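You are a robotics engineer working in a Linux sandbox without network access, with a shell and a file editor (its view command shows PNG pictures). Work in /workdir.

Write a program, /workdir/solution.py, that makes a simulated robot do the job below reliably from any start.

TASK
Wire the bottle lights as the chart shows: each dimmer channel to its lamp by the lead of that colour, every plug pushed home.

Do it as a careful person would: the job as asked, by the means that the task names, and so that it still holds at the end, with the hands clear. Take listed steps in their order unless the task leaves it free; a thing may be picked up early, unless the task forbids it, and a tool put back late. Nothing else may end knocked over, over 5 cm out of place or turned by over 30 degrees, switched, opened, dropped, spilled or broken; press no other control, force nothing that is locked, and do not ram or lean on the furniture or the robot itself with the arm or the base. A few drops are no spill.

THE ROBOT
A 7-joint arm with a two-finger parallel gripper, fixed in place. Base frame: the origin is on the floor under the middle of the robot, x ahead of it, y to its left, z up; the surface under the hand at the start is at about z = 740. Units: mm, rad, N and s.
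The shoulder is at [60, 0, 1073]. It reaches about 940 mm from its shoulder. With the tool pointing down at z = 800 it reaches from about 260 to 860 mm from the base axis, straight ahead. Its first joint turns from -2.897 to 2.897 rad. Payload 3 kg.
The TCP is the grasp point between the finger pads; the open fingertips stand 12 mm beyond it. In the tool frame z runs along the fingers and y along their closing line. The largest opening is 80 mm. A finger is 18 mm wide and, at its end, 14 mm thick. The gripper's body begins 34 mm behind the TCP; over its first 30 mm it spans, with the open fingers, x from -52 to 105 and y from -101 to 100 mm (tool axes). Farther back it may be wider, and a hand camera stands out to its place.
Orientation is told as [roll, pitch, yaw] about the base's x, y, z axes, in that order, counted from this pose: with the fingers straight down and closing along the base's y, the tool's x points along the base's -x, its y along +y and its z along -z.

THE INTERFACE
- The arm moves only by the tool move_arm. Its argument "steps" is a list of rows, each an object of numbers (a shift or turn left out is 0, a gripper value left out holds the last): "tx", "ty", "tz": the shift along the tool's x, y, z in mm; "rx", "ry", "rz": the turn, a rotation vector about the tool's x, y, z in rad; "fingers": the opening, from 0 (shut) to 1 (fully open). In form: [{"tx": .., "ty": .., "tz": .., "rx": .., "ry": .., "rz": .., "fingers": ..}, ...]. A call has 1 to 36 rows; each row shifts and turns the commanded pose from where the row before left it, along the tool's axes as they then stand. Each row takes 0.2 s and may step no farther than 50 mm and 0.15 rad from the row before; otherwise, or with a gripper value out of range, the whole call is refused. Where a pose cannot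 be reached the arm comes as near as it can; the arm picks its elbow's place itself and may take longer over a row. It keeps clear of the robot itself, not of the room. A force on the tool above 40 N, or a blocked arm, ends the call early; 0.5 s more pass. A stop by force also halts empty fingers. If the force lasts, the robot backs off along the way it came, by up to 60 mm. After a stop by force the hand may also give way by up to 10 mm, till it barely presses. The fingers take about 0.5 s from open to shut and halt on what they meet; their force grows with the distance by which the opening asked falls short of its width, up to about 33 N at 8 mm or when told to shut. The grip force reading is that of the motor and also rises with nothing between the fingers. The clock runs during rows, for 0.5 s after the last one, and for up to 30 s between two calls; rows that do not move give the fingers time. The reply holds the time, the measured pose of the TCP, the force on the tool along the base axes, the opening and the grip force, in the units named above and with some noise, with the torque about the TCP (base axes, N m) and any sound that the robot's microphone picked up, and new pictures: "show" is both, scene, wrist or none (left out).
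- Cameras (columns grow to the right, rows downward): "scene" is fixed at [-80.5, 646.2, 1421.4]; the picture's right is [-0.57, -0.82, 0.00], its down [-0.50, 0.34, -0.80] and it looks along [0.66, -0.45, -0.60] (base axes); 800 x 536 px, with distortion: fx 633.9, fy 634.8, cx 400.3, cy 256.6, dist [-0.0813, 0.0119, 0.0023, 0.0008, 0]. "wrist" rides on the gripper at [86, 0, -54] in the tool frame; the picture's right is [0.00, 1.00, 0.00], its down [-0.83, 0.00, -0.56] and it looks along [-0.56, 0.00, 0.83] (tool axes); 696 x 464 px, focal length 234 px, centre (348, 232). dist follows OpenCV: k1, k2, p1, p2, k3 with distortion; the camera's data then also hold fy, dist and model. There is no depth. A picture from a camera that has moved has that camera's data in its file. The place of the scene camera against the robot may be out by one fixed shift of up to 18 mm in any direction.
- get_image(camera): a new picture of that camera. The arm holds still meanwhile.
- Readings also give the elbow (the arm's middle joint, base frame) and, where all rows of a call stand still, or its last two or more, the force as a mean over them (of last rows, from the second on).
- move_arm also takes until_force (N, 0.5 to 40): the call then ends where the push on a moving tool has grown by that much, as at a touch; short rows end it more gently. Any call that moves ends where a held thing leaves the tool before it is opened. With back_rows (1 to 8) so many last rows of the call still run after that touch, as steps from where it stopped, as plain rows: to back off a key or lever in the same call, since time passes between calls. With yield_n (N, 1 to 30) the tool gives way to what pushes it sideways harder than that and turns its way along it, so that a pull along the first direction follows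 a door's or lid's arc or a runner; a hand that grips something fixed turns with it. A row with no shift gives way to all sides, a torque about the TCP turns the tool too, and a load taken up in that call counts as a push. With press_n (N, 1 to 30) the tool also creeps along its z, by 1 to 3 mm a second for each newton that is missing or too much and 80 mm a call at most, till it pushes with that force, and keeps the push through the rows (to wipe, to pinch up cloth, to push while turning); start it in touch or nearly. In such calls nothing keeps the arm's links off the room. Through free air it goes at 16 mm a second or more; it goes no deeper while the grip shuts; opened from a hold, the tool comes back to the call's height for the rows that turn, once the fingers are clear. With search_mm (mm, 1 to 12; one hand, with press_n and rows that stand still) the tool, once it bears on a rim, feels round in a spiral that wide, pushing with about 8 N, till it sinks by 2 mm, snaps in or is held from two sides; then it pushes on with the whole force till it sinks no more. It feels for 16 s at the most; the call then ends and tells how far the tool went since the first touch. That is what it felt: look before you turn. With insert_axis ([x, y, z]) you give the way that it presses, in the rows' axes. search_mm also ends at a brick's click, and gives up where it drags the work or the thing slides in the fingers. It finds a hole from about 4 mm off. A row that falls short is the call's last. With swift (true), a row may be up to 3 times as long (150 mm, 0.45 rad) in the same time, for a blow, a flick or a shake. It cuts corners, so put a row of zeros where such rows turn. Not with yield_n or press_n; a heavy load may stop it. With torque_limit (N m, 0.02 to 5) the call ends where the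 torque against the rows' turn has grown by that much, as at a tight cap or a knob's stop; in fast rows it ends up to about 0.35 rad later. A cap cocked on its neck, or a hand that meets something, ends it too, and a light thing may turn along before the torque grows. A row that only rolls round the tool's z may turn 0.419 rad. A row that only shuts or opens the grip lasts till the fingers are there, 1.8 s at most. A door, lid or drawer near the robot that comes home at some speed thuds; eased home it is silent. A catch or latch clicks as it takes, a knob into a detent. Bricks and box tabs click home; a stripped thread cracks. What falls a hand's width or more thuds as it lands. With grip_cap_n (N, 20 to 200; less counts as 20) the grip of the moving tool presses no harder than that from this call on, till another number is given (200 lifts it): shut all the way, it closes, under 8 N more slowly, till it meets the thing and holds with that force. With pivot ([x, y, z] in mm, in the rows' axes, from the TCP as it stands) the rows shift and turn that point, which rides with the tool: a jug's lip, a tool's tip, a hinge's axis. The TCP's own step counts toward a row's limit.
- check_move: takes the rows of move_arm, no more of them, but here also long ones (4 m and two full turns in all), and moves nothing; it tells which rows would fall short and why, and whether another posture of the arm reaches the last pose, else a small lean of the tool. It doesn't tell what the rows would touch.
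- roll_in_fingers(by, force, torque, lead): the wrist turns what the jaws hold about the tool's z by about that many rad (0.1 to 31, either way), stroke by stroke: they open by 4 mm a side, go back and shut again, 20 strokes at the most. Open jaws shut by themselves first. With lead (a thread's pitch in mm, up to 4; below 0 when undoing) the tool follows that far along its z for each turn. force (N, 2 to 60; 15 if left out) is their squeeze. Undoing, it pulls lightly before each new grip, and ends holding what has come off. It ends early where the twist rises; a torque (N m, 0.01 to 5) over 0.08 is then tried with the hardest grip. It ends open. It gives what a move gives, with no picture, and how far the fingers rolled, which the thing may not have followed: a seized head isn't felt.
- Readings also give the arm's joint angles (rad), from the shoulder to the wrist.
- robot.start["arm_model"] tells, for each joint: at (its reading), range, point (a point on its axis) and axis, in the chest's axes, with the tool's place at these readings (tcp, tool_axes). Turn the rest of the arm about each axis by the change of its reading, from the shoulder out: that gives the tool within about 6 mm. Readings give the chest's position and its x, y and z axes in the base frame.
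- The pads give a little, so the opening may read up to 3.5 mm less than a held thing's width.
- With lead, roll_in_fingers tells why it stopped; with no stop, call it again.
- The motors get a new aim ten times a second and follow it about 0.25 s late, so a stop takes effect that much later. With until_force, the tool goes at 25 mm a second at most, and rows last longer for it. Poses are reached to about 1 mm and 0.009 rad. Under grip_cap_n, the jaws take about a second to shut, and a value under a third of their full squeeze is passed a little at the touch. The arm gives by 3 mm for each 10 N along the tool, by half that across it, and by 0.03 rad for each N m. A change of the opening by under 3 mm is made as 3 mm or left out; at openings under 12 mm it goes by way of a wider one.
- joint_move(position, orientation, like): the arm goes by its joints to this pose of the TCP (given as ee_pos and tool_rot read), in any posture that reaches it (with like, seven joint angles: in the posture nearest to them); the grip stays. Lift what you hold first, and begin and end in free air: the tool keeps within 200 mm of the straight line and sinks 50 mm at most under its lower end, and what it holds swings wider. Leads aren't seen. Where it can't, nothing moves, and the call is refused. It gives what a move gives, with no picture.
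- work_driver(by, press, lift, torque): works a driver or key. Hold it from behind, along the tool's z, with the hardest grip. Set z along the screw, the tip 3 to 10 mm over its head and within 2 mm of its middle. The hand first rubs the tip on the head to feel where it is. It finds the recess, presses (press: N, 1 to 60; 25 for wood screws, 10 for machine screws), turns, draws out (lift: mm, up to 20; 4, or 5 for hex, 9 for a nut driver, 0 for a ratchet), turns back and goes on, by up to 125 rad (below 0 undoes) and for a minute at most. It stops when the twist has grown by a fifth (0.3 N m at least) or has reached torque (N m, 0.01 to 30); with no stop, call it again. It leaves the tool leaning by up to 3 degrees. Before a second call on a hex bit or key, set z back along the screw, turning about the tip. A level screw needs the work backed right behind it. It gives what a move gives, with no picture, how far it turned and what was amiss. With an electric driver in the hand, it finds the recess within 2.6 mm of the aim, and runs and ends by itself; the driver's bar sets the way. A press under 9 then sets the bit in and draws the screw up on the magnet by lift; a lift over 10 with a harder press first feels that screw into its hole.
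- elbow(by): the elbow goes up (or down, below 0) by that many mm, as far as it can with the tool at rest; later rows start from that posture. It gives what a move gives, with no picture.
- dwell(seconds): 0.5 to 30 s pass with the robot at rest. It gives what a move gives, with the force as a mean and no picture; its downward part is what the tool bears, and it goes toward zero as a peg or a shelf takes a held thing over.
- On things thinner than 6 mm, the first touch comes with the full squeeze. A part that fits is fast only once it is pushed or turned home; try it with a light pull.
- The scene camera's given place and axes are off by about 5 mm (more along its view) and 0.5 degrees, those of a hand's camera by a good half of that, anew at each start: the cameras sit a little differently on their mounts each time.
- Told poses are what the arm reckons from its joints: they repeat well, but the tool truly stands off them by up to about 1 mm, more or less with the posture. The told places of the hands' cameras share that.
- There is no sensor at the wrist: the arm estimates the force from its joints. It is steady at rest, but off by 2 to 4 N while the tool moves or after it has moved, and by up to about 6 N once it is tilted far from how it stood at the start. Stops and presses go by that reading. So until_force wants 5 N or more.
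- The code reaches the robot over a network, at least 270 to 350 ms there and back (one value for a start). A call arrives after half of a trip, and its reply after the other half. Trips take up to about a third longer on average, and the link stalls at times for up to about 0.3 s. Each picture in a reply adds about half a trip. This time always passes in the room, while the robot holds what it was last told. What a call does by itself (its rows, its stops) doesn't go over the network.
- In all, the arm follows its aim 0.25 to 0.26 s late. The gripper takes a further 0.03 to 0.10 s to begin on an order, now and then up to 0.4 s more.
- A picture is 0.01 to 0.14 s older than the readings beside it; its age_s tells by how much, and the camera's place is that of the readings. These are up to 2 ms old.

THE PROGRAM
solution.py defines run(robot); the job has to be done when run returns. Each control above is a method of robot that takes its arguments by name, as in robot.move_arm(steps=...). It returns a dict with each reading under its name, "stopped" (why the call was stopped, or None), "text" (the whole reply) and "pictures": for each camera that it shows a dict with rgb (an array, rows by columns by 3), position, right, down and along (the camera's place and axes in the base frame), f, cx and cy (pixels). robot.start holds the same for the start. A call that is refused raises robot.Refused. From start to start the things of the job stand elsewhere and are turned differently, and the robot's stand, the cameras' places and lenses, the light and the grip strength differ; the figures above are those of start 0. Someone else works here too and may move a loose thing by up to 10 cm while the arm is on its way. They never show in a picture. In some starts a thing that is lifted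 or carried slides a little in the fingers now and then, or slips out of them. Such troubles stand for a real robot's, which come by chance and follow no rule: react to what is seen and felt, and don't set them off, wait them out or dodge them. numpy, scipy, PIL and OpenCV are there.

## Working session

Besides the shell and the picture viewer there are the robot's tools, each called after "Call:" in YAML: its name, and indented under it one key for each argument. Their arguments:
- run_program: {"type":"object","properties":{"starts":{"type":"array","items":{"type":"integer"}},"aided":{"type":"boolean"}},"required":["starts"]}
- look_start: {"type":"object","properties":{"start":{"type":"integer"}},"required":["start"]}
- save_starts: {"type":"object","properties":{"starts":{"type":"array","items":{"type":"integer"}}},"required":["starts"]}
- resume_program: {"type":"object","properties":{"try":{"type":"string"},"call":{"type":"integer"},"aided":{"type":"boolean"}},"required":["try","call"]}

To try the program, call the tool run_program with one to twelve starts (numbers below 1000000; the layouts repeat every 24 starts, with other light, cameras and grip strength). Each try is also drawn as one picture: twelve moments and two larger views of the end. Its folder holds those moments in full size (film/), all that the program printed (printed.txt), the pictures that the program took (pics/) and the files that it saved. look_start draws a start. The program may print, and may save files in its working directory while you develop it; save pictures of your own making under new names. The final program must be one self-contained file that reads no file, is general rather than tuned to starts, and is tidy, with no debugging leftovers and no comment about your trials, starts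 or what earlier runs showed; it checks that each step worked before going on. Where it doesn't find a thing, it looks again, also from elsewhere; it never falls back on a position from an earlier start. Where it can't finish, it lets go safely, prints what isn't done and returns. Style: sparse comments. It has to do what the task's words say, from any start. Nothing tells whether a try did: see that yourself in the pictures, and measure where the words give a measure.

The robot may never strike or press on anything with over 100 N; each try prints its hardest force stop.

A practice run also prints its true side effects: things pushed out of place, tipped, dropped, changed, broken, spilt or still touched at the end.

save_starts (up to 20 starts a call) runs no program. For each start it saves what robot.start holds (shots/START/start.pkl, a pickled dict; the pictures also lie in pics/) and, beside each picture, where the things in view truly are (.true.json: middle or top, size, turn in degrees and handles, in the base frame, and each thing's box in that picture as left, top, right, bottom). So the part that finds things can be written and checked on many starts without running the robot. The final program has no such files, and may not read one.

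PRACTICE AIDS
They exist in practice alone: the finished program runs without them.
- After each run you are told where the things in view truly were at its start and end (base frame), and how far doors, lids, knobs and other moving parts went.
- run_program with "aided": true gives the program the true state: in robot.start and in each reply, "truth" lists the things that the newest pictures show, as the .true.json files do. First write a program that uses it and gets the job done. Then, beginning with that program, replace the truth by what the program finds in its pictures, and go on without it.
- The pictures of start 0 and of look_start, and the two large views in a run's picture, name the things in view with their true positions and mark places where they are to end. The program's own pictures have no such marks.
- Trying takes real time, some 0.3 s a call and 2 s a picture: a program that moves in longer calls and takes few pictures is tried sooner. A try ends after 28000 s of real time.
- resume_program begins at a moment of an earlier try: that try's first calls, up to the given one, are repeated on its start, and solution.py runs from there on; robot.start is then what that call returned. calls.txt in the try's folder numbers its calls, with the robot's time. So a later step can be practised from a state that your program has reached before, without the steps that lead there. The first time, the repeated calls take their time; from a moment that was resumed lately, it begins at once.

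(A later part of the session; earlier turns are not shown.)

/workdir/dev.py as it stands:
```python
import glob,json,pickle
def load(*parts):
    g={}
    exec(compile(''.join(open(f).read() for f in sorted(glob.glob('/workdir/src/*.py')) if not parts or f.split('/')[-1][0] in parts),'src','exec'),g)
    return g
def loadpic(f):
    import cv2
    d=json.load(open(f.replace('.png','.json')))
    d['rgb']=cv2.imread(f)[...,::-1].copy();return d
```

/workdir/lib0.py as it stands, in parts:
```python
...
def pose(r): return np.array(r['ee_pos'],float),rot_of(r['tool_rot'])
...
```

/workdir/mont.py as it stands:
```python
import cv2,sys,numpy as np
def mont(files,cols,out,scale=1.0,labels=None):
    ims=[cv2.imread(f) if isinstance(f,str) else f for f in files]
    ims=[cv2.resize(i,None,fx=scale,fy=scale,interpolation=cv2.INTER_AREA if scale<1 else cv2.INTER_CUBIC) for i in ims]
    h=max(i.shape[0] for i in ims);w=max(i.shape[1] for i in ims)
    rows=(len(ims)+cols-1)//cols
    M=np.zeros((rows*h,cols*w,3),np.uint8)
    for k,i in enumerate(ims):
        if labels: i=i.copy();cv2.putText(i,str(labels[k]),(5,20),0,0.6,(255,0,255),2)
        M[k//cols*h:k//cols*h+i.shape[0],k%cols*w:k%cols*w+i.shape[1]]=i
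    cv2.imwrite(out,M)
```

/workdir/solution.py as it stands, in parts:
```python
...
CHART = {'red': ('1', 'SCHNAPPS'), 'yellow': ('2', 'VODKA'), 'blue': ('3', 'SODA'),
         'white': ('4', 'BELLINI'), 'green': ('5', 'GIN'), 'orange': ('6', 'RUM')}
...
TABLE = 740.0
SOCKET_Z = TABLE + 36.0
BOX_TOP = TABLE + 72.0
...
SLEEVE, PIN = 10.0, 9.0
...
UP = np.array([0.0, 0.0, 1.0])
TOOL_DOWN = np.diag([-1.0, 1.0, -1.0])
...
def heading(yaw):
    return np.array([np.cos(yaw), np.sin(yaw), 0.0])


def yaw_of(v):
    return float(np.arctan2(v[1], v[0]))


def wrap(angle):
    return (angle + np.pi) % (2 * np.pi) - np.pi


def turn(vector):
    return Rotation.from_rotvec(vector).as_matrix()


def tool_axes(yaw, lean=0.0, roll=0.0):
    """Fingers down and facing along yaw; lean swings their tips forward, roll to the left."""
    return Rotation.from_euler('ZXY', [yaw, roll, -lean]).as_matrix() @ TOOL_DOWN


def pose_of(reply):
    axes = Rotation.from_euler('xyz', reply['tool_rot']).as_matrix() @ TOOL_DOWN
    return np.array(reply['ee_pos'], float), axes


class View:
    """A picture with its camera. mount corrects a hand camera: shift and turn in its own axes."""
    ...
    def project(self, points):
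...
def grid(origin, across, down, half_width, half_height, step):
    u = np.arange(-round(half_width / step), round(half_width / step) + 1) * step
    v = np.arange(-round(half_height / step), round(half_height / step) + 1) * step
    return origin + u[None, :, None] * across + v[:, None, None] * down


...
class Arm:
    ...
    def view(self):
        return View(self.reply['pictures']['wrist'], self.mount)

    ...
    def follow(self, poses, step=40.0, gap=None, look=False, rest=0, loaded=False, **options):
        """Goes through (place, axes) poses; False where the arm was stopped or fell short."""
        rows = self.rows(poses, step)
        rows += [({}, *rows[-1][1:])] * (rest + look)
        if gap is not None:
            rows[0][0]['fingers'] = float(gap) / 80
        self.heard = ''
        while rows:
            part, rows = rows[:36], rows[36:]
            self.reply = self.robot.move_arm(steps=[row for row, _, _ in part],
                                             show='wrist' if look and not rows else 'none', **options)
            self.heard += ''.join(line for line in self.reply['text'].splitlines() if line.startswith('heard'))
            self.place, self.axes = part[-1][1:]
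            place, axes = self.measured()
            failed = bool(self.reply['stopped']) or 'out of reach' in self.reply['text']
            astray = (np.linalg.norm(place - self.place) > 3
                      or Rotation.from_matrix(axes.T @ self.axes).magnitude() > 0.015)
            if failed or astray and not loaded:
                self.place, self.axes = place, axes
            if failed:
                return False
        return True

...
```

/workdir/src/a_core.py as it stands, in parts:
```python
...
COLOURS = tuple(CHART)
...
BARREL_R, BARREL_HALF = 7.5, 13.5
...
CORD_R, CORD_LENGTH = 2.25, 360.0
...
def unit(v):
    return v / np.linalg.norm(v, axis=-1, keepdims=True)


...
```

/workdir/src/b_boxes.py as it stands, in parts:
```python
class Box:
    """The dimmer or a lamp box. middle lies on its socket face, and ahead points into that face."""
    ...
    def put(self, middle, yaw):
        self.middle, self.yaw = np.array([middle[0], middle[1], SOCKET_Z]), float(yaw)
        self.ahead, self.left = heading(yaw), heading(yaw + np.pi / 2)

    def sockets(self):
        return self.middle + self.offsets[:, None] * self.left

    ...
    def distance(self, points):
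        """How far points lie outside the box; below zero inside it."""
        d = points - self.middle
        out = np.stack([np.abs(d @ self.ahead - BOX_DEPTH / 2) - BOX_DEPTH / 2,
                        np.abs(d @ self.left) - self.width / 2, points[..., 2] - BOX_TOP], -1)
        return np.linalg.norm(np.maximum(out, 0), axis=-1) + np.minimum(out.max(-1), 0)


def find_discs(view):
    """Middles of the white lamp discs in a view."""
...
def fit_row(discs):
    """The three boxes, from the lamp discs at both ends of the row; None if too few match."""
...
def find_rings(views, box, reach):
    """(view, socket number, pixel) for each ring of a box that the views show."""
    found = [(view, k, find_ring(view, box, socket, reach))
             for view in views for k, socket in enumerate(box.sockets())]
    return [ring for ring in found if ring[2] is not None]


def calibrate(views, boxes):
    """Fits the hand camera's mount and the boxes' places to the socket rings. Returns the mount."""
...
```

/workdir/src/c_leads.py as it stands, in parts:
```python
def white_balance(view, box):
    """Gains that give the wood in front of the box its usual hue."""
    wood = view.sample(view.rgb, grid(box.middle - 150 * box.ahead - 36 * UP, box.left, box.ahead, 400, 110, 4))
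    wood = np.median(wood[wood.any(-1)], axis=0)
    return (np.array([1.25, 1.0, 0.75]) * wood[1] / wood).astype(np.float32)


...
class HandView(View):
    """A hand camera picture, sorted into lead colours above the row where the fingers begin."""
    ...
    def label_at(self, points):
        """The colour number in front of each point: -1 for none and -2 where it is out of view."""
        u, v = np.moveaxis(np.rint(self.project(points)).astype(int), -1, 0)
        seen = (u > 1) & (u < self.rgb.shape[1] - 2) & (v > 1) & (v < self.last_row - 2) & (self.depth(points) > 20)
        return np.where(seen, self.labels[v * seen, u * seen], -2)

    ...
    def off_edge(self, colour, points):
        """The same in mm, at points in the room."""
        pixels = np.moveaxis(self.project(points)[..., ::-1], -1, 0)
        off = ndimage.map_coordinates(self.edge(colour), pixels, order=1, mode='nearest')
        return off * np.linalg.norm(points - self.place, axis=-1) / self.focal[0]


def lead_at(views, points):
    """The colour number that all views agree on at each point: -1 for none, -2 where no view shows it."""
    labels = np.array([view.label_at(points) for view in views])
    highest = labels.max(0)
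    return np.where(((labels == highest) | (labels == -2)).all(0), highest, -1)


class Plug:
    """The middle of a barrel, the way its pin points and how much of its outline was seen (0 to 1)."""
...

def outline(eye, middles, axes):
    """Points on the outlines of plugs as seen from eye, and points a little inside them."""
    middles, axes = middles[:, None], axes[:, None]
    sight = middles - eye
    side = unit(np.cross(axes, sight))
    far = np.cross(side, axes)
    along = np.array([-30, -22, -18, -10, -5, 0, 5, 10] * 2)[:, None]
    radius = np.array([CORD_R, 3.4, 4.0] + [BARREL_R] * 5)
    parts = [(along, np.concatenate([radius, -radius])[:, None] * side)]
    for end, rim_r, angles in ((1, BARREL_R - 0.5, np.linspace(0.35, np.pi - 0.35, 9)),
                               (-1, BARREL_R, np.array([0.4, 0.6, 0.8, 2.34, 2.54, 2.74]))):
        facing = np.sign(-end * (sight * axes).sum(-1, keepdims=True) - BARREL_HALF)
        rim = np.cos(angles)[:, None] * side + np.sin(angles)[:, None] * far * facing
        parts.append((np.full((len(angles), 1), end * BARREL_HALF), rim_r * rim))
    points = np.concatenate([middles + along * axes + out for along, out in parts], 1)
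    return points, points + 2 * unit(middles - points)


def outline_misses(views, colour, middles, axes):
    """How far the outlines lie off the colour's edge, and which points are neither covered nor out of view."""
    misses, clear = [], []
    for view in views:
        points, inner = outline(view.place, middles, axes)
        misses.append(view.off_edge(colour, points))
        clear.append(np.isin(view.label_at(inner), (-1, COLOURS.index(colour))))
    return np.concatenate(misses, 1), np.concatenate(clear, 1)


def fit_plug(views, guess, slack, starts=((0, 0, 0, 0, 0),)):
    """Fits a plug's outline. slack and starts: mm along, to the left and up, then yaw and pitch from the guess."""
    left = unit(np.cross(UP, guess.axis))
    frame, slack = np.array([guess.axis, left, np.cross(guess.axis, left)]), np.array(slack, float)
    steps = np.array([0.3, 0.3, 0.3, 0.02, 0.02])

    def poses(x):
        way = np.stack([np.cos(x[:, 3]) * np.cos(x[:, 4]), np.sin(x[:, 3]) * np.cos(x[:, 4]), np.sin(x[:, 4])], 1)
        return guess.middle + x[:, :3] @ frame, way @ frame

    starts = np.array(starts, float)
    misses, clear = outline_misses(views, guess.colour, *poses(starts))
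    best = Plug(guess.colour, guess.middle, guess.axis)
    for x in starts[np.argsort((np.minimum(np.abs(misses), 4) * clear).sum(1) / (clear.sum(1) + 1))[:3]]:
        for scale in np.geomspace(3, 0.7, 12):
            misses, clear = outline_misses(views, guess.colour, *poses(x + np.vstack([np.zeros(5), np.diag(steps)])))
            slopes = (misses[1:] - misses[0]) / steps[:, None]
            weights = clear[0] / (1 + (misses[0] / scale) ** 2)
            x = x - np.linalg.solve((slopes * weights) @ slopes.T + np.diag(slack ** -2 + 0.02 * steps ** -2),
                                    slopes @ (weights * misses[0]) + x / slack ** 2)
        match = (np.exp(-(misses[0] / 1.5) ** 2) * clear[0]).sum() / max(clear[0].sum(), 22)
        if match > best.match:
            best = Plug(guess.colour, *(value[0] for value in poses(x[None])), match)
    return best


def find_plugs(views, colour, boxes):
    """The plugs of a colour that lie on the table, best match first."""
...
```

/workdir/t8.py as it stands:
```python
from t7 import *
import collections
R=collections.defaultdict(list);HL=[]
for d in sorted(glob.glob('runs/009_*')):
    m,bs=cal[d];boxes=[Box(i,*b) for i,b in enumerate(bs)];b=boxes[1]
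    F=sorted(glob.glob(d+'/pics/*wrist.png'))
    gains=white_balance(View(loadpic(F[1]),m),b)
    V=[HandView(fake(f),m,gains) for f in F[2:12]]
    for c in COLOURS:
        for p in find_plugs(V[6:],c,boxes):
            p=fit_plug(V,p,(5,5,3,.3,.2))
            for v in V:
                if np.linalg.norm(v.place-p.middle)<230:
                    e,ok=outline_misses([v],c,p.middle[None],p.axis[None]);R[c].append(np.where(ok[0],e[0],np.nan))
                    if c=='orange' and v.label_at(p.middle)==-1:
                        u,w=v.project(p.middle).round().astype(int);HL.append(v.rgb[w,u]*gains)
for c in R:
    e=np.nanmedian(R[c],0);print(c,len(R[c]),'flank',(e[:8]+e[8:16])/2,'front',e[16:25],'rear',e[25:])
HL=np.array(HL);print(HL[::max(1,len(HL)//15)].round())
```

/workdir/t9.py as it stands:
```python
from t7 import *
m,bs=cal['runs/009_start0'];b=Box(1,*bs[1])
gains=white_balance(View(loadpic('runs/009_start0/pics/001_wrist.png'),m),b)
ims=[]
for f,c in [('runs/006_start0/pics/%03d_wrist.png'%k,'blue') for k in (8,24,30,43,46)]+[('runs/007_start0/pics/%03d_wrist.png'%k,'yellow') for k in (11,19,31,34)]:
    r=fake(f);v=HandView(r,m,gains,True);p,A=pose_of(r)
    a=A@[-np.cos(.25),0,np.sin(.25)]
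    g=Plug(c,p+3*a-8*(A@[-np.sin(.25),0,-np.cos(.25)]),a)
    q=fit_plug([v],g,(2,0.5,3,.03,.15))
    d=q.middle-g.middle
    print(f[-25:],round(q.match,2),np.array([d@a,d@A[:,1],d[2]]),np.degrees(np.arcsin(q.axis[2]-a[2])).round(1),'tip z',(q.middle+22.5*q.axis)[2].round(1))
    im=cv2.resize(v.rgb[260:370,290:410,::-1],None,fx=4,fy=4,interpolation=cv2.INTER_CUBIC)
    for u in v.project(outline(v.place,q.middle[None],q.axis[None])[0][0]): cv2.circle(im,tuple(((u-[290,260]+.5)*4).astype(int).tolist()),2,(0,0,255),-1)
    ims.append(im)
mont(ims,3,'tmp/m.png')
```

View /workdir/tmp/m.png

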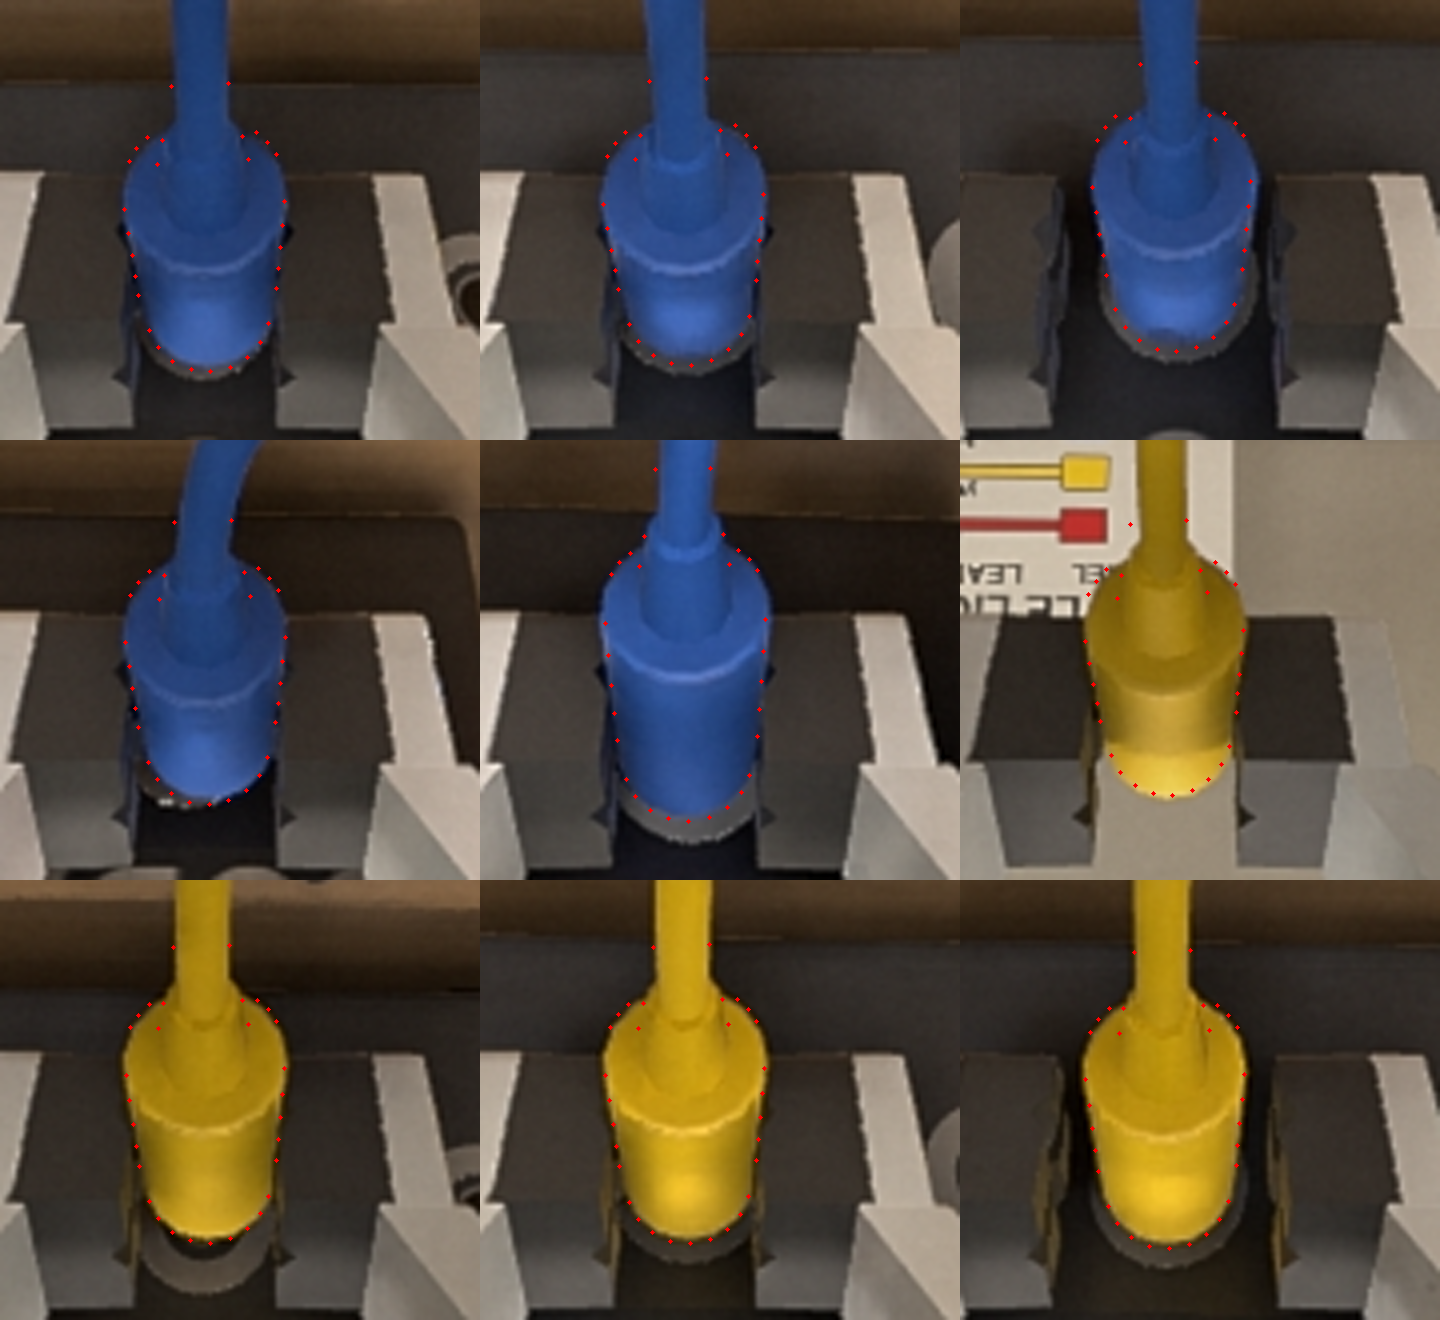

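```bash
cd /workdir; python - <<'E'
s=open('src/c_leads.py').read()
a=s.index('def outline(eye');b=s.index('def fit_plug')
s=s[:a]+'''def outline(eye, middles, axes):
    """Points on the outlines of plugs as seen from eye, and which of them stand clear of the barrel."""
    middles, axes = middles[:, None], axes[:, None]
    sight = middles - eye
    side = unit(np.cross(axes, sight))
    far = np.cross(side, axes)
    lengthwise, crosswise = (sight * axes).sum(-1, keepdims=True), (sight * far).sum(-1, keepdims=True)
    along = np.array([-30, -23, -18, -10, -5, 0, 5, 10] * 2)[:, None]
    radius = np.array([CORD_R, 3.3, 4.0] + [BARREL_R] * 5)
    radius = np.concatenate([radius, -radius])[:, None]
    parts = [along * axes + radius * unit(side - radius / crosswise * far)]
    for end, rim, angles in ((1, BARREL_R - 0.4, np.linspace(0.35, np.pi - 0.35, 9)[:, None]),
                             (-1, BARREL_R, np.array([0.4, 0.6, 0.8, 2.34, 2.54, 2.74])[:, None])):
        facing = np.sign(-end * lengthwise - BARREL_HALF)
        parts.append(end * BARREL_HALF * axes + rim * (np.cos(angles) * side + np.sin(angles) * far * facing))
    free = (along > -BARREL_HALF) | ((-along - BARREL_HALF) * crosswise > BARREL_R * np.abs(lengthwise))
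    return middles + np.concatenate(parts, 1), np.pad(free[..., 0], ((0, 0), (0, 15)), constant_values=True)


def outline_misses(views, colour, middles, axes):
    """How far the outlines lie off the colour's edge, and which points are neither covered nor out of view."""
    misses, clear = [], []
    for view in views:
        points, free = outline(view.place, middles, axes)
        inner = points + 2 * unit(middles[:, None] - points)
        misses.append(view.off_edge(colour, points))
        clear.append(free & np.isin(view.label_at(inner), (-1, COLOURS.index(colour))))
    return np.concatenate(misses, 1), np.concatenate(clear, 1)


'''+s[b:]
open('src/c_leads.py','w').write(s)
E
python t9.py; python t8.py;  python t7.py | tail -12 | cut -c1-260
```

```text
start0/pics/008_wrist.png 0.98 [0.1 0.2 0.8] 1.9 tip z 781.5
start0/pics/024_wrist.png 0.98 [-0.5  0.1  0.4] 1.3 tip z 776.9
start0/pics/030_wrist.png 0.95 [-0.7  0.9 -0.9] 1.2 tip z 777.1
start0/pics/043_wrist.png 0.99 [-0.2  0.2  0.3] 1.4 tip z 781.6
start0/pics/046_wrist.png 0.96 [-1.7  0.2  0.7] 10.4 tip z 776.3
start0/pics/011_wrist.png 0.97 [ 0.4  0.2 -0.5] -0.5 tip z 1196.8
start0/pics/019_wrist.png 0.98 [ 0.2  0.2 -0.4] 3.2 tip z 777.3
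start0/pics/031_wrist.png 0.98 [-0.2  0.2 -0.2] 3.2 tip z 776.9
start0/pics/034_wrist.png 0.99 [-0.1  0.2  0.3] 3.0 tip z 777.1
red 82 flank [ 0.1  0.1  0.1 -0.1 -0.  -0.  -0.   0. ] front [ 0.1  0.1 -0.1 -0.3  0.1 -0.2 -0.   0.   0.1] rear [ 0.2 -0.1 -0.3 -0.3 -0.   0.1]
yellow 79 flank [ 0.  -0.   0.  -0.2 -0.2 -0.1 -0.2 -0.1] front [ 0.  -0.  -0.  -0.2  0.3 -0.3 -0.3 -0.1  0. ] rear [ 0.2 -0.  -0.3 -0.4 -0.2 -0. ]
blue 88 flank [0.3 0.3 0.3 0.3 0.2 0.2 0.2 0.2] front [ 0.3  0.4  0.4  0.1 -0.1  0.1  0.3  0.3  0.3] rear [0.5 0.4 0.2 0.2 0.4 0.5]
white 37 flank [0.3 0.3 0.4 0.5 0.6 0.4 0.3 0.5] front [ 0.4  0.2  0.1 -0.1 -1.1 -0.1  0.   0.3  0.3] rear [ 0.2  0.1 -0.  -0.2  0.   0.3]
green 35 flank [0.4 0.3 0.3 0.3 0.3 0.3 0.3 0.4] front [ 0.3  0.2  0.2 -0.1 -0.3 -0.1  0.1  0.2  0.2] rear [0.7 0.3 0.2 0.  0.2 0.3]
orange 96 flank [ 0.1  0.  -0.1 -0.2 -0.2 -0.2 -0.2 -0.1] front [-0.   0.  -0.1 -0.3 -0.  -0.2 -0.1 -0.1 -0.1] rear [ 0.1  0.1 -0.2 -0.3 -0.1  0.1]
[]
  green 2 m0.85 [-0.5  2.  -0.8] +5 m0.83 [-0.4  1.8 -0.4] +6   |  2 m0.93 [0.1 0.6 0.7] +0 m0.91 [0.3 0.3 0.9] +1
  orange 2 m0.95 m0.90   |  2 m0.91 m0.88
runs/009_start14 1.3 ['', '  white 2 m0.86 [ 0.1 -0.3  1.1] +6 m0.72 [2.3 0.  0.7] +27 FLIP   |  2 m0.80 [0.1 1.3 1.4] +1 m0.76 [0.1 1.3 1.5] +1']
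runs/009_start15 1.4 ['']
runs/009_start17 1.1 ['', '  yellow 2 m0.91 [ 0.8 -0.9  0.4] -0 m0.67 [-0.  -1.3  1.8] -2   |  2 m0.92 [ 1.2 -0.9  0.2] -0 m0.90 [ 0.5 -0.2  0.2] -0']
runs/009_start19 1.0 ['']
runs/009_start20 1.5 ['']
runs/009_start21 1.3 ['']
runs/009_start22 1.2 ['']
runs/009_start3 1.2 ['']
runs/009_start4 1.4 ['', '  white 2 m0.81 [ 1.1 -0.7 -0.3] -10 m0.65 [ 2.  -3.8 -1.4] -4   |  2 m0.84 [1.1 1.1 1.4] -0 m0.73 [1.3 0.  1. ] -0']
runs/009_start6 1.2 ['', '  white 2 m0.81 [ 1.9 -0.3  0. ] -6 m0.68 [ 1.5 -0.3  0.4] -7   |  2 m0.91 [0.6 0.6 1.1] -1 m0.83 [0.7 0.5 1.3] -1']
```

```bash
cd /workdir; cat > src/d_grasp.py <<'E'


def block(xs, ys, zs):
    return np.array(list(itertools.product(xs, ys, zs)), float)


# Points on the hand in tool axes: body, the block ahead of it, camera and fingers.
HAND = np.concatenate([block((-23, 23), np.linspace(-102, 102, 15), (-34, -50)),
                       block((-32, 32), np.linspace(-102, 102, 7), (-70,)),
                       block((-52,), (-35, 0, 35), (-34, -60)),
                       block((60, 85, 105), (-22, 0, 22), (-42, -70)),
                       block((-10, 10), (-28, 0, 28), (12, -4)), block((-11, 11), (-40, 40), (-20,))])
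LEAN, GRIP_BACK, GRIP_OVER = 0.25, 3.0, 8.0


def hand_room(place, axes, boxes, plugged):
    """The least distance of the hand from the boxes and from the plugs in the (box, socket) pairs."""
    points = place + HAND @ axes.T
    room = min(box.distance(points).min() for box in boxes)
    for box, name in plugged:
        spine = box.socket(name) - np.array([8, 20, 32, 44])[:, None] * box.ahead
        room = min(room, np.linalg.norm(points[:, None] - spine, axis=-1).min() - BARREL_R + 3)
    return room


def cords_in_way(views, plug, place, axes, gap):
    """A weighted count of the cord under the open fingers and between them and the plug."""
    flat = np.array([heading(yaw_of(-axes[:, 0])), heading(yaw_of(axes[:, 1])), UP])
    tips = place + 11 * axes[:, 2]
    local = block(np.arange(-11, 12, 2), np.arange(-31, 32, 2), (-4.5, -1, 3, 7, 11))
    points = np.array([tips[0], tips[1], place[2] - GRIP_OVER]) + local @ flat
    off_axis = np.linalg.norm(np.cross(points - plug.middle, plug.axis), axis=1)
    labels = lead_at(views, points)
    taken = (labels >= 0) & ((labels != COLOURS.index(plug.colour)) | (off_axis > 13))
    width = np.abs(local[:, 1])
    return float((taken * (width > 7) * (width < gap / 2 + 14) * np.where(width < gap / 2 + 2, 1.0, 0.4)).sum())


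class Grasp:
    def __init__(self, plug, place, axes, gap, cost):
        self.plug, self.place, self.axes, self.gap, self.cost = plug, place, axes, gap, cost


def plan_grasp(arm, views, plug, boxes, plugged, lean=LEAN):
    """The grasp that is nearest to the plain one and keeps clear of things, or None."""
    options = sorted((40 * abs(twist) + 30 * abs(tilt - lean) + 80 * abs(roll), twist, tilt, roll)
                     for twist in (0, -0.15, 0.15, -0.3, 0.3, -0.45, 0.45)
                     for tilt in (lean, 0.1, 0.18, 0.25, 0.33) for roll in (0, -0.08, 0.08))
    for cost, twist, tilt, roll in options:
        axes = tool_axes(plug.yaw + twist, tilt, roll)
        grasps = []
        for back, gap in itertools.product((GRIP_BACK, GRIP_BACK + 4), (28 + 14 * abs(twist), 21 + 22 * abs(twist))):
            place = plug.middle - back * heading(plug.yaw + twist) - GRIP_OVER * np.tan(roll) * axes[:, 1]
            place[2] = max(plug.middle[2] - 0.3, TABLE + BARREL_R + 25 * abs(roll)) + GRIP_OVER
            if arm.reaches(place, axes) and hand_room(place, axes, boxes, plugged) > 6:
                cords = cords_in_way(views, plug, place, axes, gap)
                grasps.append(Grasp(plug, place, axes, gap, cost + cords + back - GRIP_BACK + 3 * (gap < 28)))
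        if grasps:
            return min(grasps, key=lambda grasp: grasp.cost)
    return None
E
cat > src/e_arm.py <<'E'


class Arm:
    """Moves the tool through poses in the base frame and keeps track of the commanded pose."""
    REACH, SAFE_Z = 702.0, BOX_TOP + 28

    def __init__(self, robot):
        self.robot, self.reply = robot, robot.start
        self.place, self.axes = pose_of(robot.start)
        self.shoulder = np.add(robot.start['chest position'],
                               np.dot(robot.start['arm_model']['point'][1], robot.start['chest axes']))
        self.heard = ''

    @property
    def gap(self):
        return self.reply['finger_gap']

    @property
    def force(self):
        return np.array(self.reply['wrist_force'], float)

    def measured(self):
        return pose_of(self.reply)

    def stretch(self, place, axes):
        """The distance from shoulder to wrist that a pose needs."""
        span = place - 207 * axes[:, 2] - self.shoulder
        along = span @ axes[:, 2]
        return np.hypot(along, np.linalg.norm(span - along * axes[:, 2]) - 88)

    def angles(self, place, axes):
        """Yaw, lean and roll, with the yaw counted the way that the last joint can turn."""
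        yaw, roll, lean = Rotation.from_matrix(axes @ TOOL_DOWN).as_euler('ZXY')
        middle = yaw_of(place - self.shoulder) + np.pi / 4
        return np.array([middle + wrap(yaw - middle), -lean, roll])

    def reaches(self, place, axes):
        twist = self.angles(place, axes)[0] - yaw_of(place - self.shoulder) - np.pi / 4
        return self.stretch(place, axes) < self.REACH and abs(twist) < 2.68

    def eased(self, place, axes):
        """The axes, tilted outward as far as it takes to reach place."""
        hinge = unit(np.cross(place - self.shoulder, UP))
        tilted = (turn(tilt * hinge) @ axes for tilt in np.arange(0, 0.9, 0.01))
        return next((t for t in tilted if self.stretch(place, t) < self.REACH), axes)

    def rows(self, poses, step):
        place, axes, rows = self.place, self.axes, []
        for goal, goal_axes in poses:
            start, angles = place, self.angles(place, axes)
            change = np.zeros(3) if goal_axes is None else self.angles(goal, goal_axes) - angles
            count = int(max(1, np.ceil(np.linalg.norm(goal - start) / step), np.ceil(np.linalg.norm(change) / 0.1)))
            for part in np.arange(1, count + 1) / count:
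                there = start + part * (goal - start)
                twist = Rotation.from_matrix(axes.T @ self.eased(there, tool_axes(*angles + part * change))).as_rotvec()
                twist *= min(1, 0.149 / max(np.linalg.norm(twist), 1e-9))
                values = np.concatenate([axes.T @ (there - place), twist])
                place, axes = there, axes @ turn(twist)
                rows.append((dict(zip(('tx', 'ty', 'tz', 'rx', 'ry', 'rz'), map(float, values))), place, axes))
        return rows

    def follow(self, poses, step=40.0, gap=None, look=False, rest=0, loaded=False, **options):
        """Goes through (place, axes) poses; False where the arm was stopped or fell short."""
        rows = self.rows(poses, step)
        rows += [({}, *rows[-1][1:])] * (rest + look)
        if gap is not None:
            rows[0][0]['fingers'] = float(gap) / 80
        self.heard = ''
        while rows:
            part, rows = rows[:36], rows[36:]
            self.reply = self.robot.move_arm(steps=[row for row, _, _ in part],
                                             show='wrist' if look and not rows else 'none', **options)
            self.heard += ''.join(line for line in self.reply['text'].splitlines() if line.startswith('heard'))
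            self.place, self.axes = part[-1][1:]
            place, axes = self.measured()
            failed = bool(self.reply['stopped']) or 'out of reach' in self.reply['text']
            astray = (np.linalg.norm(place - self.place) > 3
                      or Rotation.from_matrix(axes.T @ self.axes).magnitude() > 0.015)
            if failed or astray and not loaded or self.heard: log('arm', self.place, place, self.force, self.gap, [l[:150] for l in self.reply['text'].splitlines() if l.startswith(('stopped', 'out of', 'heard'))])  # dbg
            if failed or astray and not loaded:
                self.place, self.axes = place, axes
            if failed:
                return False
        return True

    def go(self, place, axes=None, **options):
        return self.follow([(place, axes)], **options)

    def travel(self, place, axes, **options):
        """Goes to a pose without passing lower than the tops of the boxes on the way."""
        way = [(np.array([*self.place[:2], self.SAFE_Z]), None)] * bool(self.place[2] < self.SAFE_Z - 3)
        way += [(np.array([*place[:2], self.SAFE_Z]), axes)] * bool(place[2] < self.SAFE_Z - 3)
        return self.follow(way + [(place, axes)], **options)

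    def grip(self, gap, **options):
        return self.go(self.place, gap=gap, rest=2, loaded=True, **options)
E
cat > src/f_job.py <<'E'


class Setback(Exception):
    """A step did not work; the job goes on from a new look at the table."""


class Job:
    def __init__(self, robot):
        self.robot, self.arm = robot, Arm(robot)
        self.mount, self.gains, self.boxes, self.row = np.zeros(6), None, None, None
        self.plugged = {colour: [] for colour in COLOURS}
        self.setbacks = dict.fromkeys(COLOURS, 0)
        self.held = None

    def box_of(self, name):
        return next(box for box in self.boxes if name in box.names)

    def socket(self, name):
        return self.box_of(name).socket(name)

    def in_sockets(self):
        return [(self.box_of(name), name) for names in self.plugged.values() for name in names]

    def spot(self, ahead, left, z):
        return self.row.middle + ahead * self.row.ahead + left * self.row.left + (z - SOCKET_Z) * UP

    def in_row(self, point):
        """How far a point is ahead of the socket faces and to the left of the dimmer's middle."""
        return (point - self.row.middle) @ self.row.ahead, (point - self.row.middle) @ self.row.left

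    def move(self, how, *pose, **options):
        if not how(*pose, **options):
            raise Setback('the arm was stopped or fell short')

    def look(self, place, axes, **options):
        self.move(self.arm.travel, place, axes, look=True, **options)
        return HandView(self.arm.reply, self.mount, self.gains)

    def find_boxes(self):
        arm = self.arm
        discs = [disc for picture in self.robot.start['pictures'].values() for disc in find_discs(View(picture))]
        self.boxes = fit_row(discs)
        self.row = self.boxes[1]
        arm.travel(self.spot(-150, 0, 1010), tool_axes(self.row.yaw, -0.1), look=True, gap=0)
        overview = View(arm.reply['pictures']['wrist'])
        self.boxes = fit_row(find_discs(overview)) or self.boxes
        self.row = self.boxes[1]
        self.gains = white_balance(overview, self.row)
        views = []
        for ahead, left, z, yaw, lean, roll in ((-100, 0, 850, 0, 0.1, 0), (-100, 90, 850, -0.6, 0.1, 0),
                                                (-110, 200, 840, 0, 0.4, 0), (-100, -90, 850, 0.6, 0.1, 0),
                                                (-110, -200, 840, 0, 0.3, -0.3), (-70, 0, 810, 0, 0.3, 0)):
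            arm.travel(self.spot(ahead, left, z), tool_axes(self.row.yaw + yaw, lean, roll), look=True, gap=80)
            views.append(View(arm.reply['pictures']['wrist']))
        self.mount = calibrate(views, self.boxes)
        self.row = Box(1, self.boxes[1].middle, self.boxes[1].yaw)
        log('row', self.row.middle, self.row.yaw, self.mount[:3], self.mount[3:] * 1000)  # dbg
        save('cal', (self.mount, self.gains, [(b.middle, b.yaw) for b in self.boxes]))  # dbg

    def survey(self):
        way = 1 if self.in_row(self.arm.place)[1] < 0 else -1
        return [self.look(self.spot(-130, way * left, 935), tool_axes(self.row.yaw, -0.15), gap=30)
                for left in (-250, -85, 85, 250)]

    def loose_plugs(self, views, colour):
        plugs = find_plugs(views, colour, self.boxes)
        return plugs[:2 - len(self.plugged[colour])]

    def socket_lean(self, name):
        """The lean that a grasp should have for the arm to reach this socket."""
        box = self.box_of(name)
        place = box.socket(name) - 12 * box.ahead + GRIP_OVER * UP
        return min(self.arm.angles(place, self.arm.eased(place, tool_axes(box.yaw, LEAN)))[1], 0.33)

    def plan(self, views, plug, name):
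        return plan_grasp(self.arm, views, plug, self.boxes, self.in_sockets(), self.socket_lean(name))

    def near_enough(self, held, free, name, other):
        """Whether a lead can go to its first socket with its free plug left where it lies."""
        side = np.sign((self.socket(other) - self.socket(name)) @ self.row.left)
        offset = side * (free.middle - self.socket(name)) @ self.row.left
        return (30 < offset < 230 and side * (free.middle - held.middle) @ self.row.left > 20
                and self.in_row(free.middle)[0] < -85 and free.axis @ self.row.ahead > 0.6)

    def choose(self, views):
        """The best next move: a grasp, its socket, and whether the lead has to be laid out afresh."""
        loose = {colour: self.loose_plugs(views, colour) for colour in COLOURS}
        log('survey', {c: [(*np.round(self.in_row(p.middle)).astype(int).tolist(), round(p.middle[2]), round(np.degrees(wrap(p.yaw - self.row.yaw))), round(p.match, 2)) for p in ps] for c, ps in loose.items() if len(self.plugged[c]) < 2})  # dbg
        moves = []
        for colour, plugs in loose.items():
            low, high = sorted(self.in_row(self.socket(name))[1] for name in CHART[colour])
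            buried = sum(low - 20 < self.in_row(plug.middle)[1] < high + 20
                         for other in COLOURS if other != colour for plug in loose[other])
            for plug, (name, other) in itertools.product(plugs, (CHART[colour], CHART[colour][::-1])):
                grasp = name not in self.plugged[colour] and self.plan(views, plug, name)
                if not grasp:
                    continue
                free = next((p for p in plugs if p is not plug), None)
                relay = not self.plugged[colour] and not (free and self.near_enough(plug, free, name, other)
                                                          and self.plan(views, free, other))
                landing, crowd = self.landing(views, colour, name, other) if relay else (None, 0)
                cost = (grasp.cost + 10 * buried + 15 * relay + crowd + 25 * self.setbacks[colour]
                        - 150 * len(self.plugged[colour]))
                moves.append((cost, grasp, name, landing))
        return min(moves, key=lambda move: move[0], default=None)

    def landing(self, views, colour, name, other):
        """The freest spot for a lead's second plug beside the first socket, and how crowded it is."""
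        step = 2.5
        side = np.sign((self.socket(other) - self.socket(name)) @ self.row.left)
        points = grid(self.spot(-165, self.in_row(self.socket(name))[1] + 140 * side, TABLE + 3),
                      side * self.row.left, self.row.ahead, 130, 100, step)
        labels = lead_at(views, points)
        taken = ((labels >= 0) & (labels != COLOURS.index(colour))).astype(np.float32)
        cost = 150 * cv2.GaussianBlur(taken, (0, 0), 18 / step)
        offset = points - points[len(points) // 2, points.shape[1] // 2]
        cost += 3 * (offset @ self.row.ahead / 35) ** 4 + 3 * (offset @ self.row.left / 60) ** 4
        return points[np.unravel_index(cost.argmin(), cost.shape)], cost.min()

    def pick(self, plug, name):
        arm, colour = self.arm, plug.colour
        yaw = self.row.yaw + np.clip(wrap(plug.yaw - self.row.yaw), -0.9, 0.9)
        over = np.array([*plug.middle[:2], 850]) + 15 * heading(yaw)
        views = [self.look(over + side * 45 * heading(yaw + np.pi / 2), tool_axes(yaw, 0.05), gap=30) for side in (1, -1)]
        plug = min(find_plugs(views, colour, self.boxes), default=None, key=lambda p: np.linalg.norm(p.middle - plug.middle))
        if plug is None or np.linalg.norm((plug.middle - over)[:2]) > 45:
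            raise Setback('the plug is no longer there')
        grasp = self.plan(views, plug, name)
        if grasp is None:
            raise Setback('no room for the hand')
        views.append(self.look(grasp.place + 50 * UP, grasp.axes, gap=grasp.gap))
        again = fit_plug(views[-1:], plug, (2, 2, 0.3, 0.1, 0.03))
        if again.match < 0.55 or np.linalg.norm(again.middle - plug.middle) > 4:
            raise Setback('the plug has moved')
        plug = fit_plug(views, plug, (5, 5, 3, 0.3, 0.3))
        grasp = self.plan(views, plug, name)
        if grasp is None:
            raise Setback('no room for the hand')
        log('grasp', colour, self.in_row(plug.middle), plug.middle[2], 'pitch', np.degrees(plug.axis[2]), 'match', plug.match, again.match, 'cost', grasp.cost, 'gap', grasp.gap, arm.angles(grasp.place, grasp.axes) - [plug.yaw, 0, 0])  # dbg
        self.move(arm.go, grasp.place + 35 * UP, grasp.axes, step=10, gap=grasp.gap)
        down = arm.go(grasp.place, until_force=9)
        if not down:
            if arm.place[2] > grasp.place[2] + 3.5:
                raise Setback('the fingers met something')
            arm.go(arm.place + 0.5 * UP)
        arm.grip(0)
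        log('gripped', arm.gap, arm.measured()[0] - grasp.place, arm.force)  # dbg
        if not 12 < arm.gap < 15.8:
            raise Setback('the fingers did not close on the plug alone')
        place, axes = arm.measured()
        self.held = Plug(colour, (plug.middle - place) @ axes * [1, 0, 1], unit(plug.axis @ axes * [1, 0, 1]))
        self.move(arm.go, arm.place + 30 * UP, step=8, look=True)
        self.check_hold()

    def check_hold(self):
        """Measures, in the last picture, how the plug sits in the fingers."""
        place, axes = self.arm.measured()
        view = HandView(self.arm.reply, self.mount, self.gains, in_hand=True)
        guess = Plug(self.held.colour, place + axes @ self.held.middle, axes @ self.held.axis)
        starts = [(0, 0, up, 0, pitch) for up in (-4, 0, 4) for pitch in (-0.3, 0, 0.3)]
        plug = fit_plug([view], guess, (1.5, 0.5, 3, 0.03, 0.3), starts)
        log('hold', self.held.colour, plug.match, (plug.middle - place) @ axes, 'shift', plug.middle - guess.middle, 'pitch', np.degrees(np.arcsin(plug.axis[2])), np.degrees(np.arcsin(guess.axis[2])), 'gap', self.arm.gap)  # dbg
        if self.arm.gap < 10:
            self.held = None
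            raise Setback('the plug has slipped out')
        if plug.match > 0.6:
            self.held = Plug(plug.colour, (plug.middle - place) @ axes * [1, 0, 1], unit(plug.axis @ axes * [1, 0, 1]))

    def lay_out(self, landing, name):
        """Lifts the lead clear by the held plug and lets the free plug down at landing, facing the boxes."""
        arm, axes = self.arm, tool_axes(self.row.yaw, LEAN)
        ahead, left = self.in_row(arm.place)
        self.move(arm.follow, [(self.spot(min(ahead, -90), left, 900), axes), (self.spot(-80, left, 1165), axes)], step=14)
        ahead, left = self.in_row(landing)
        side = np.sign(self.in_row(self.socket(name))[1] - left)
        self.move(arm.go, self.spot(ahead + 95, left, 1165), axes, step=20, rest=6)
        shot(self)  # dbg
        self.move(arm.follow, [(self.spot(ahead + forward, left + side * across, z), axes) for forward, across, z in
                               ((95, 0, 1125), (30, 0, 1080), (-25, 15, 1010), (-50, 50, 930), (-10, 80, 870))], step=12)
        shot(self)  # dbg

    def socket_pose(self, name):
        """The tool's pose with the held plug's pin just at the socket's mouth."""
        box = self.box_of(name)
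        lean = np.clip(np.arctan2(self.held.axis[2], -self.held.axis[0]), 0.1, 0.5)
        tip = self.held.middle + (BARREL_HALF + PIN) * self.held.axis
        options = sorted((abs(more) + 0.4 * abs(roll), more, roll) for more in np.arange(0, 0.3, 0.02)
                         for roll in np.arange(-0.2, 0.21, 0.02))
        for _, more, roll in options:
            axes = tool_axes(box.yaw, lean + more, roll)
            place = box.socket(name) - axes @ tip
            if self.arm.reaches(place + (PIN + 6) * box.ahead, axes):
                return place, axes
        raise Setback('the socket is out of reach')

    def sight_socket(self, name):
        box, (_, axes) = self.box_of(name), self.socket_pose(name)
        other = next(n for n in CHART[self.held.colour] if n != name)
        side = np.sign((self.socket(other) - self.socket(name)) @ box.left)
        views = [self.look(box.socket(name) - axes @ [x, -24 * side, z], axes, step=20) for x, z in ((-45, 90), (-20, 62))]
        before = box.socket(name)
        if not refit_box(views, box, name):
            raise Setback('the socket is not where it was')
        log('box', name, self.in_row(box.socket(name) - before + self.row.middle), np.degrees(box.yaw - self.row.yaw))  # dbg

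    def push_in(self, name):
        """Pushes until the plug snaps home. Returns False where the pin met the face beside the hole."""
        arm, box = self.arm, self.box_of(name)
        mouth, base = self.socket_pose(name)[0], arm.force
        trace = []  # dbg
        for _ in range(22):
            arm.go(arm.place + 1.5 * box.ahead, loaded=True)
            depth, push = (arm.measured()[0] - mouth) @ box.ahead, (base - arm.force) @ box.ahead
            trace.append('%.1f:%.0f' % (depth, push))  # dbg
            if 'snap' in arm.heard:
                arm.go(arm.place + 1.0 * box.ahead, loaded=True)
                log('snap', name, *trace, 'end %.1f:%.0f' % ((arm.measured()[0] - mouth) @ box.ahead, (base - arm.force) @ box.ahead), 'off', (arm.measured()[0] - mouth) @ box.left, (arm.measured()[0] - mouth)[2], 'F', (arm.force - base) @ box.left, (arm.force - base)[2])  # dbg
                return True
            if push > (30 if depth > 2.5 else 9) or depth > PIN + 5:
                break
        log('nosnap', name, *trace)  # dbg
        return False

    def plug_in(self, name):
        arm, box = self.arm, self.box_of(name)
        for left, up in ((0, 0), (0, 0), (0, -2), (0, 2), (2, 0), (-2, 0)):
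            self.sight_socket(name)
            place, axes = self.socket_pose(name)
            self.move(arm.go, place - 12 * box.ahead + 25 * UP, axes, step=12)
            self.move(arm.go, place - 8 * box.ahead, axes, until_force=10, look=True)
            self.check_hold()
            place, axes = self.socket_pose(name)
            place = place - 4 * box.ahead + left * box.left + up * UP
            self.move(arm.go, place, axes, step=4)
            self.move(arm.go, arm.place + place - arm.measured()[0])
            log('aim', name, arm.angles(place, axes) - [box.yaw, 0, 0], arm.stretch(place, axes), arm.measured()[0] - place)  # dbg
            if self.push_in(name):
                arm.go(arm.measured()[0])
                arm.grip(22)
                self.plugged[self.held.colour].append(name)
                self.held = None
                self.move(arm.go, arm.place + 30 * UP, step=8)
                return
            arm.go(place - 6 * box.ahead, step=4)
        raise Setback('the plug does not go in')

    def let_go(self):
        """Lays down what the fingers hold, opens them and rises."""
        arm = self.arm
        if self.held and arm.gap > 10:
            ahead, left = self.in_row(arm.place)
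            arm.travel(self.spot(min(ahead, -120), left, TABLE + 45), tool_axes(self.row.yaw, LEAN), step=20)
            arm.go(arm.place - 27 * UP, until_force=7)
        self.held = None
        arm.grip(max(arm.gap + 6, 24))
        arm.go(np.array([*arm.place[:2], max(arm.place[2], arm.SAFE_Z)]), step=15)

    def work(self):
        self.find_boxes()
        for _ in range(24):
            if all(len(names) == 2 for names in self.plugged.values()):
                break
            colour = None
            try:
                move = self.choose(self.survey())
                if move is None:
                    print('no move')
                    break
                cost, grasp, name, landing = move
                colour = grasp.plug.colour
                log('move', colour, name, cost, None if landing is None else self.in_row(landing))  # dbg
                self.pick(grasp.plug, name)
                if landing is not None:
                    self.lay_out(landing, name)
                self.plug_in(name)
            except Setback as setback:
                log('SETBACK', colour, setback)  # dbg
                if colour:
                    self.setbacks[colour] += 1
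                self.let_go()
        self.survey()
        print({colour: len(names) for colour, names in self.plugged.items()}, self.setbacks.values())


def run(robot):
    job = Job(robot)
    JOB.append(job)  # dbg
    job.work()
E
cat >> src/b_boxes.py <<'E'


def refit_box(views, box, name):
    """Corrects a box's place from its rings; False unless the named socket's ring is among them."""
    for reach in (14.0, 3.0):
        rings = find_rings(views, box, reach)
        if not any(box.names[k] == name for _, k, _ in rings):
            return False
        first = np.array([*box.middle[:2], box.yaw])

        def misses(x):
            box.put(x[:2], x[2])
            return np.concatenate([view.project(box.sockets()[k]) - pixel for view, k, pixel in rings]
                                  + [(x - first) / [50, 50, 0.1]])

        miss = np.abs(misses(least_squares(misses, first, loss='soft_l1', f_scale=0.5, x_scale='jac').x))
    log('rings', len(rings), miss.max())  # dbg
    return np.median(miss[:-3]) < 1
E
cat > src/z_dbg.py <<'E'


import pickle
JOB = []
LOG = []


def fmt(x):
    if isinstance(x, (float, np.floating)): return '%.2f' % x
    if isinstance(x, (tuple, list, np.ndarray)): return '[' + ' '.join(fmt(v) for v in x) + ']'
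    if isinstance(x, dict): return ' '.join(k + ':' + fmt(v) for k, v in x.items())
    return str(x)


def log(*a):
    if JOB:
        with open('log.txt', 'a') as f: f.write('%.0f ' % JOB[-1].arm.reply['time_s'] + ' '.join(fmt(x) for x in a) + '\n')


def save(name, x):
    pickle.dump(x, open(name + '.pkl', 'wb'))


def shot(job):
    job.robot.get_image(camera='scene')
E
cat > build.sh <<'E'
#!/bin/sh
# no argument: with logging; "final": without
if [ "$1" = final ]; then cat src/[a-y]*.py | grep -v '# dbg$' > solution.py; else cat src/*.py > solution.py; fi
python -c "import ast;ast.parse(open('solution.py').read())"
E
sh build.sh; python -m pyflakes solution.py 2>/dev/null | head
```

```text
(no output)
```

Call:
run_program:
  starts: [0]

```text
start 0: the program ran to its end; ended at 1077 s after 535 calls; force stops 1, the hardest at 40 N; side effects: bl dimmer tipped; picture: runs/010_start0/film.png
truly, at the start (base frame, mm): red lead middle [541.0, 2.0, 743.0]; red plug middle [618.0, 83.0, 747.0], turned -61.0 degrees; red plug middle [650.0, 26.0, 747.0], turned -61.0 degrees; yellow lead middle [366.0, 392.0, 744.0]; yellow plug middle [469.0, 434.0, 748.0], turned -85.0 degrees; yellow plug middle [475.0, 368.0, 747.0], turned -85.0 degrees; blue lead middle [480.0, 287.0, 743.0]; blue plug middle [560.0, 365.0, 747.0], turned -64.0 degrees; blue plug middle [590.0, 305.0, 747.0], turned -64.0 degrees; white lead middle [701.0, -84.0, 743.0]; white plug middle [746.0, 17.0, 747.0], turned -41.0 degrees; white plug middle [796.0, -27.0, 747.0], turned -41.0 degrees; green lead middle [381.0, 457.0, 744.0]; green plug middle [451.0, 544.0, 747.0], turned -55.0 degrees; green plug middle [488.0, 490.0, 747.0], turned -56.0 degrees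; orange lead middle [533.0, 94.0, 743.0]
truly, at the end (base frame, mm): red lead middle [560.0, 427.0, 828.0]; red plug middle [656.0, 343.0, 855.0], turned -67.0 degrees; red plug middle [532.0, 494.0, 776.0], turned 121.0 degrees; yellow lead middle [575.0, 421.0, 804.0]; yellow plug middle [495.0, 556.0, 776.0], turned -55.0 degrees; yellow plug middle [670.0, 313.0, 855.0], turned -66.0 degrees; blue lead middle [699.0, 184.0, 850.0]; blue plug middle [750.0, 105.0, 777.0], turned -63.0 degrees; blue plug middle [688.0, 279.0, 855.0], turned -65.0 degrees; white lead middle [482.0, 335.0, 767.0]; white plug middle [569.0, 250.0, 748.0], turned 53.0 degrees; white plug middle [568.0, 430.0, 777.0], turned -61.0 degrees; green lead middle [618.0, 250.0, 809.0]; green plug middle [506.0, 333.0, 748.0], turned -49.0 degrees; green plug middle [719.0, 214.0, 855.0], turned -61.0 degrees; orange lead middle [713.0, 110.0, 814.0]
{'red': 2, 'yellow': 2, 'blue': 2, 'white': 1, 'green': 2, 'orange': 2} dict_values([0, 0, 1, 12, 0, 0])
```

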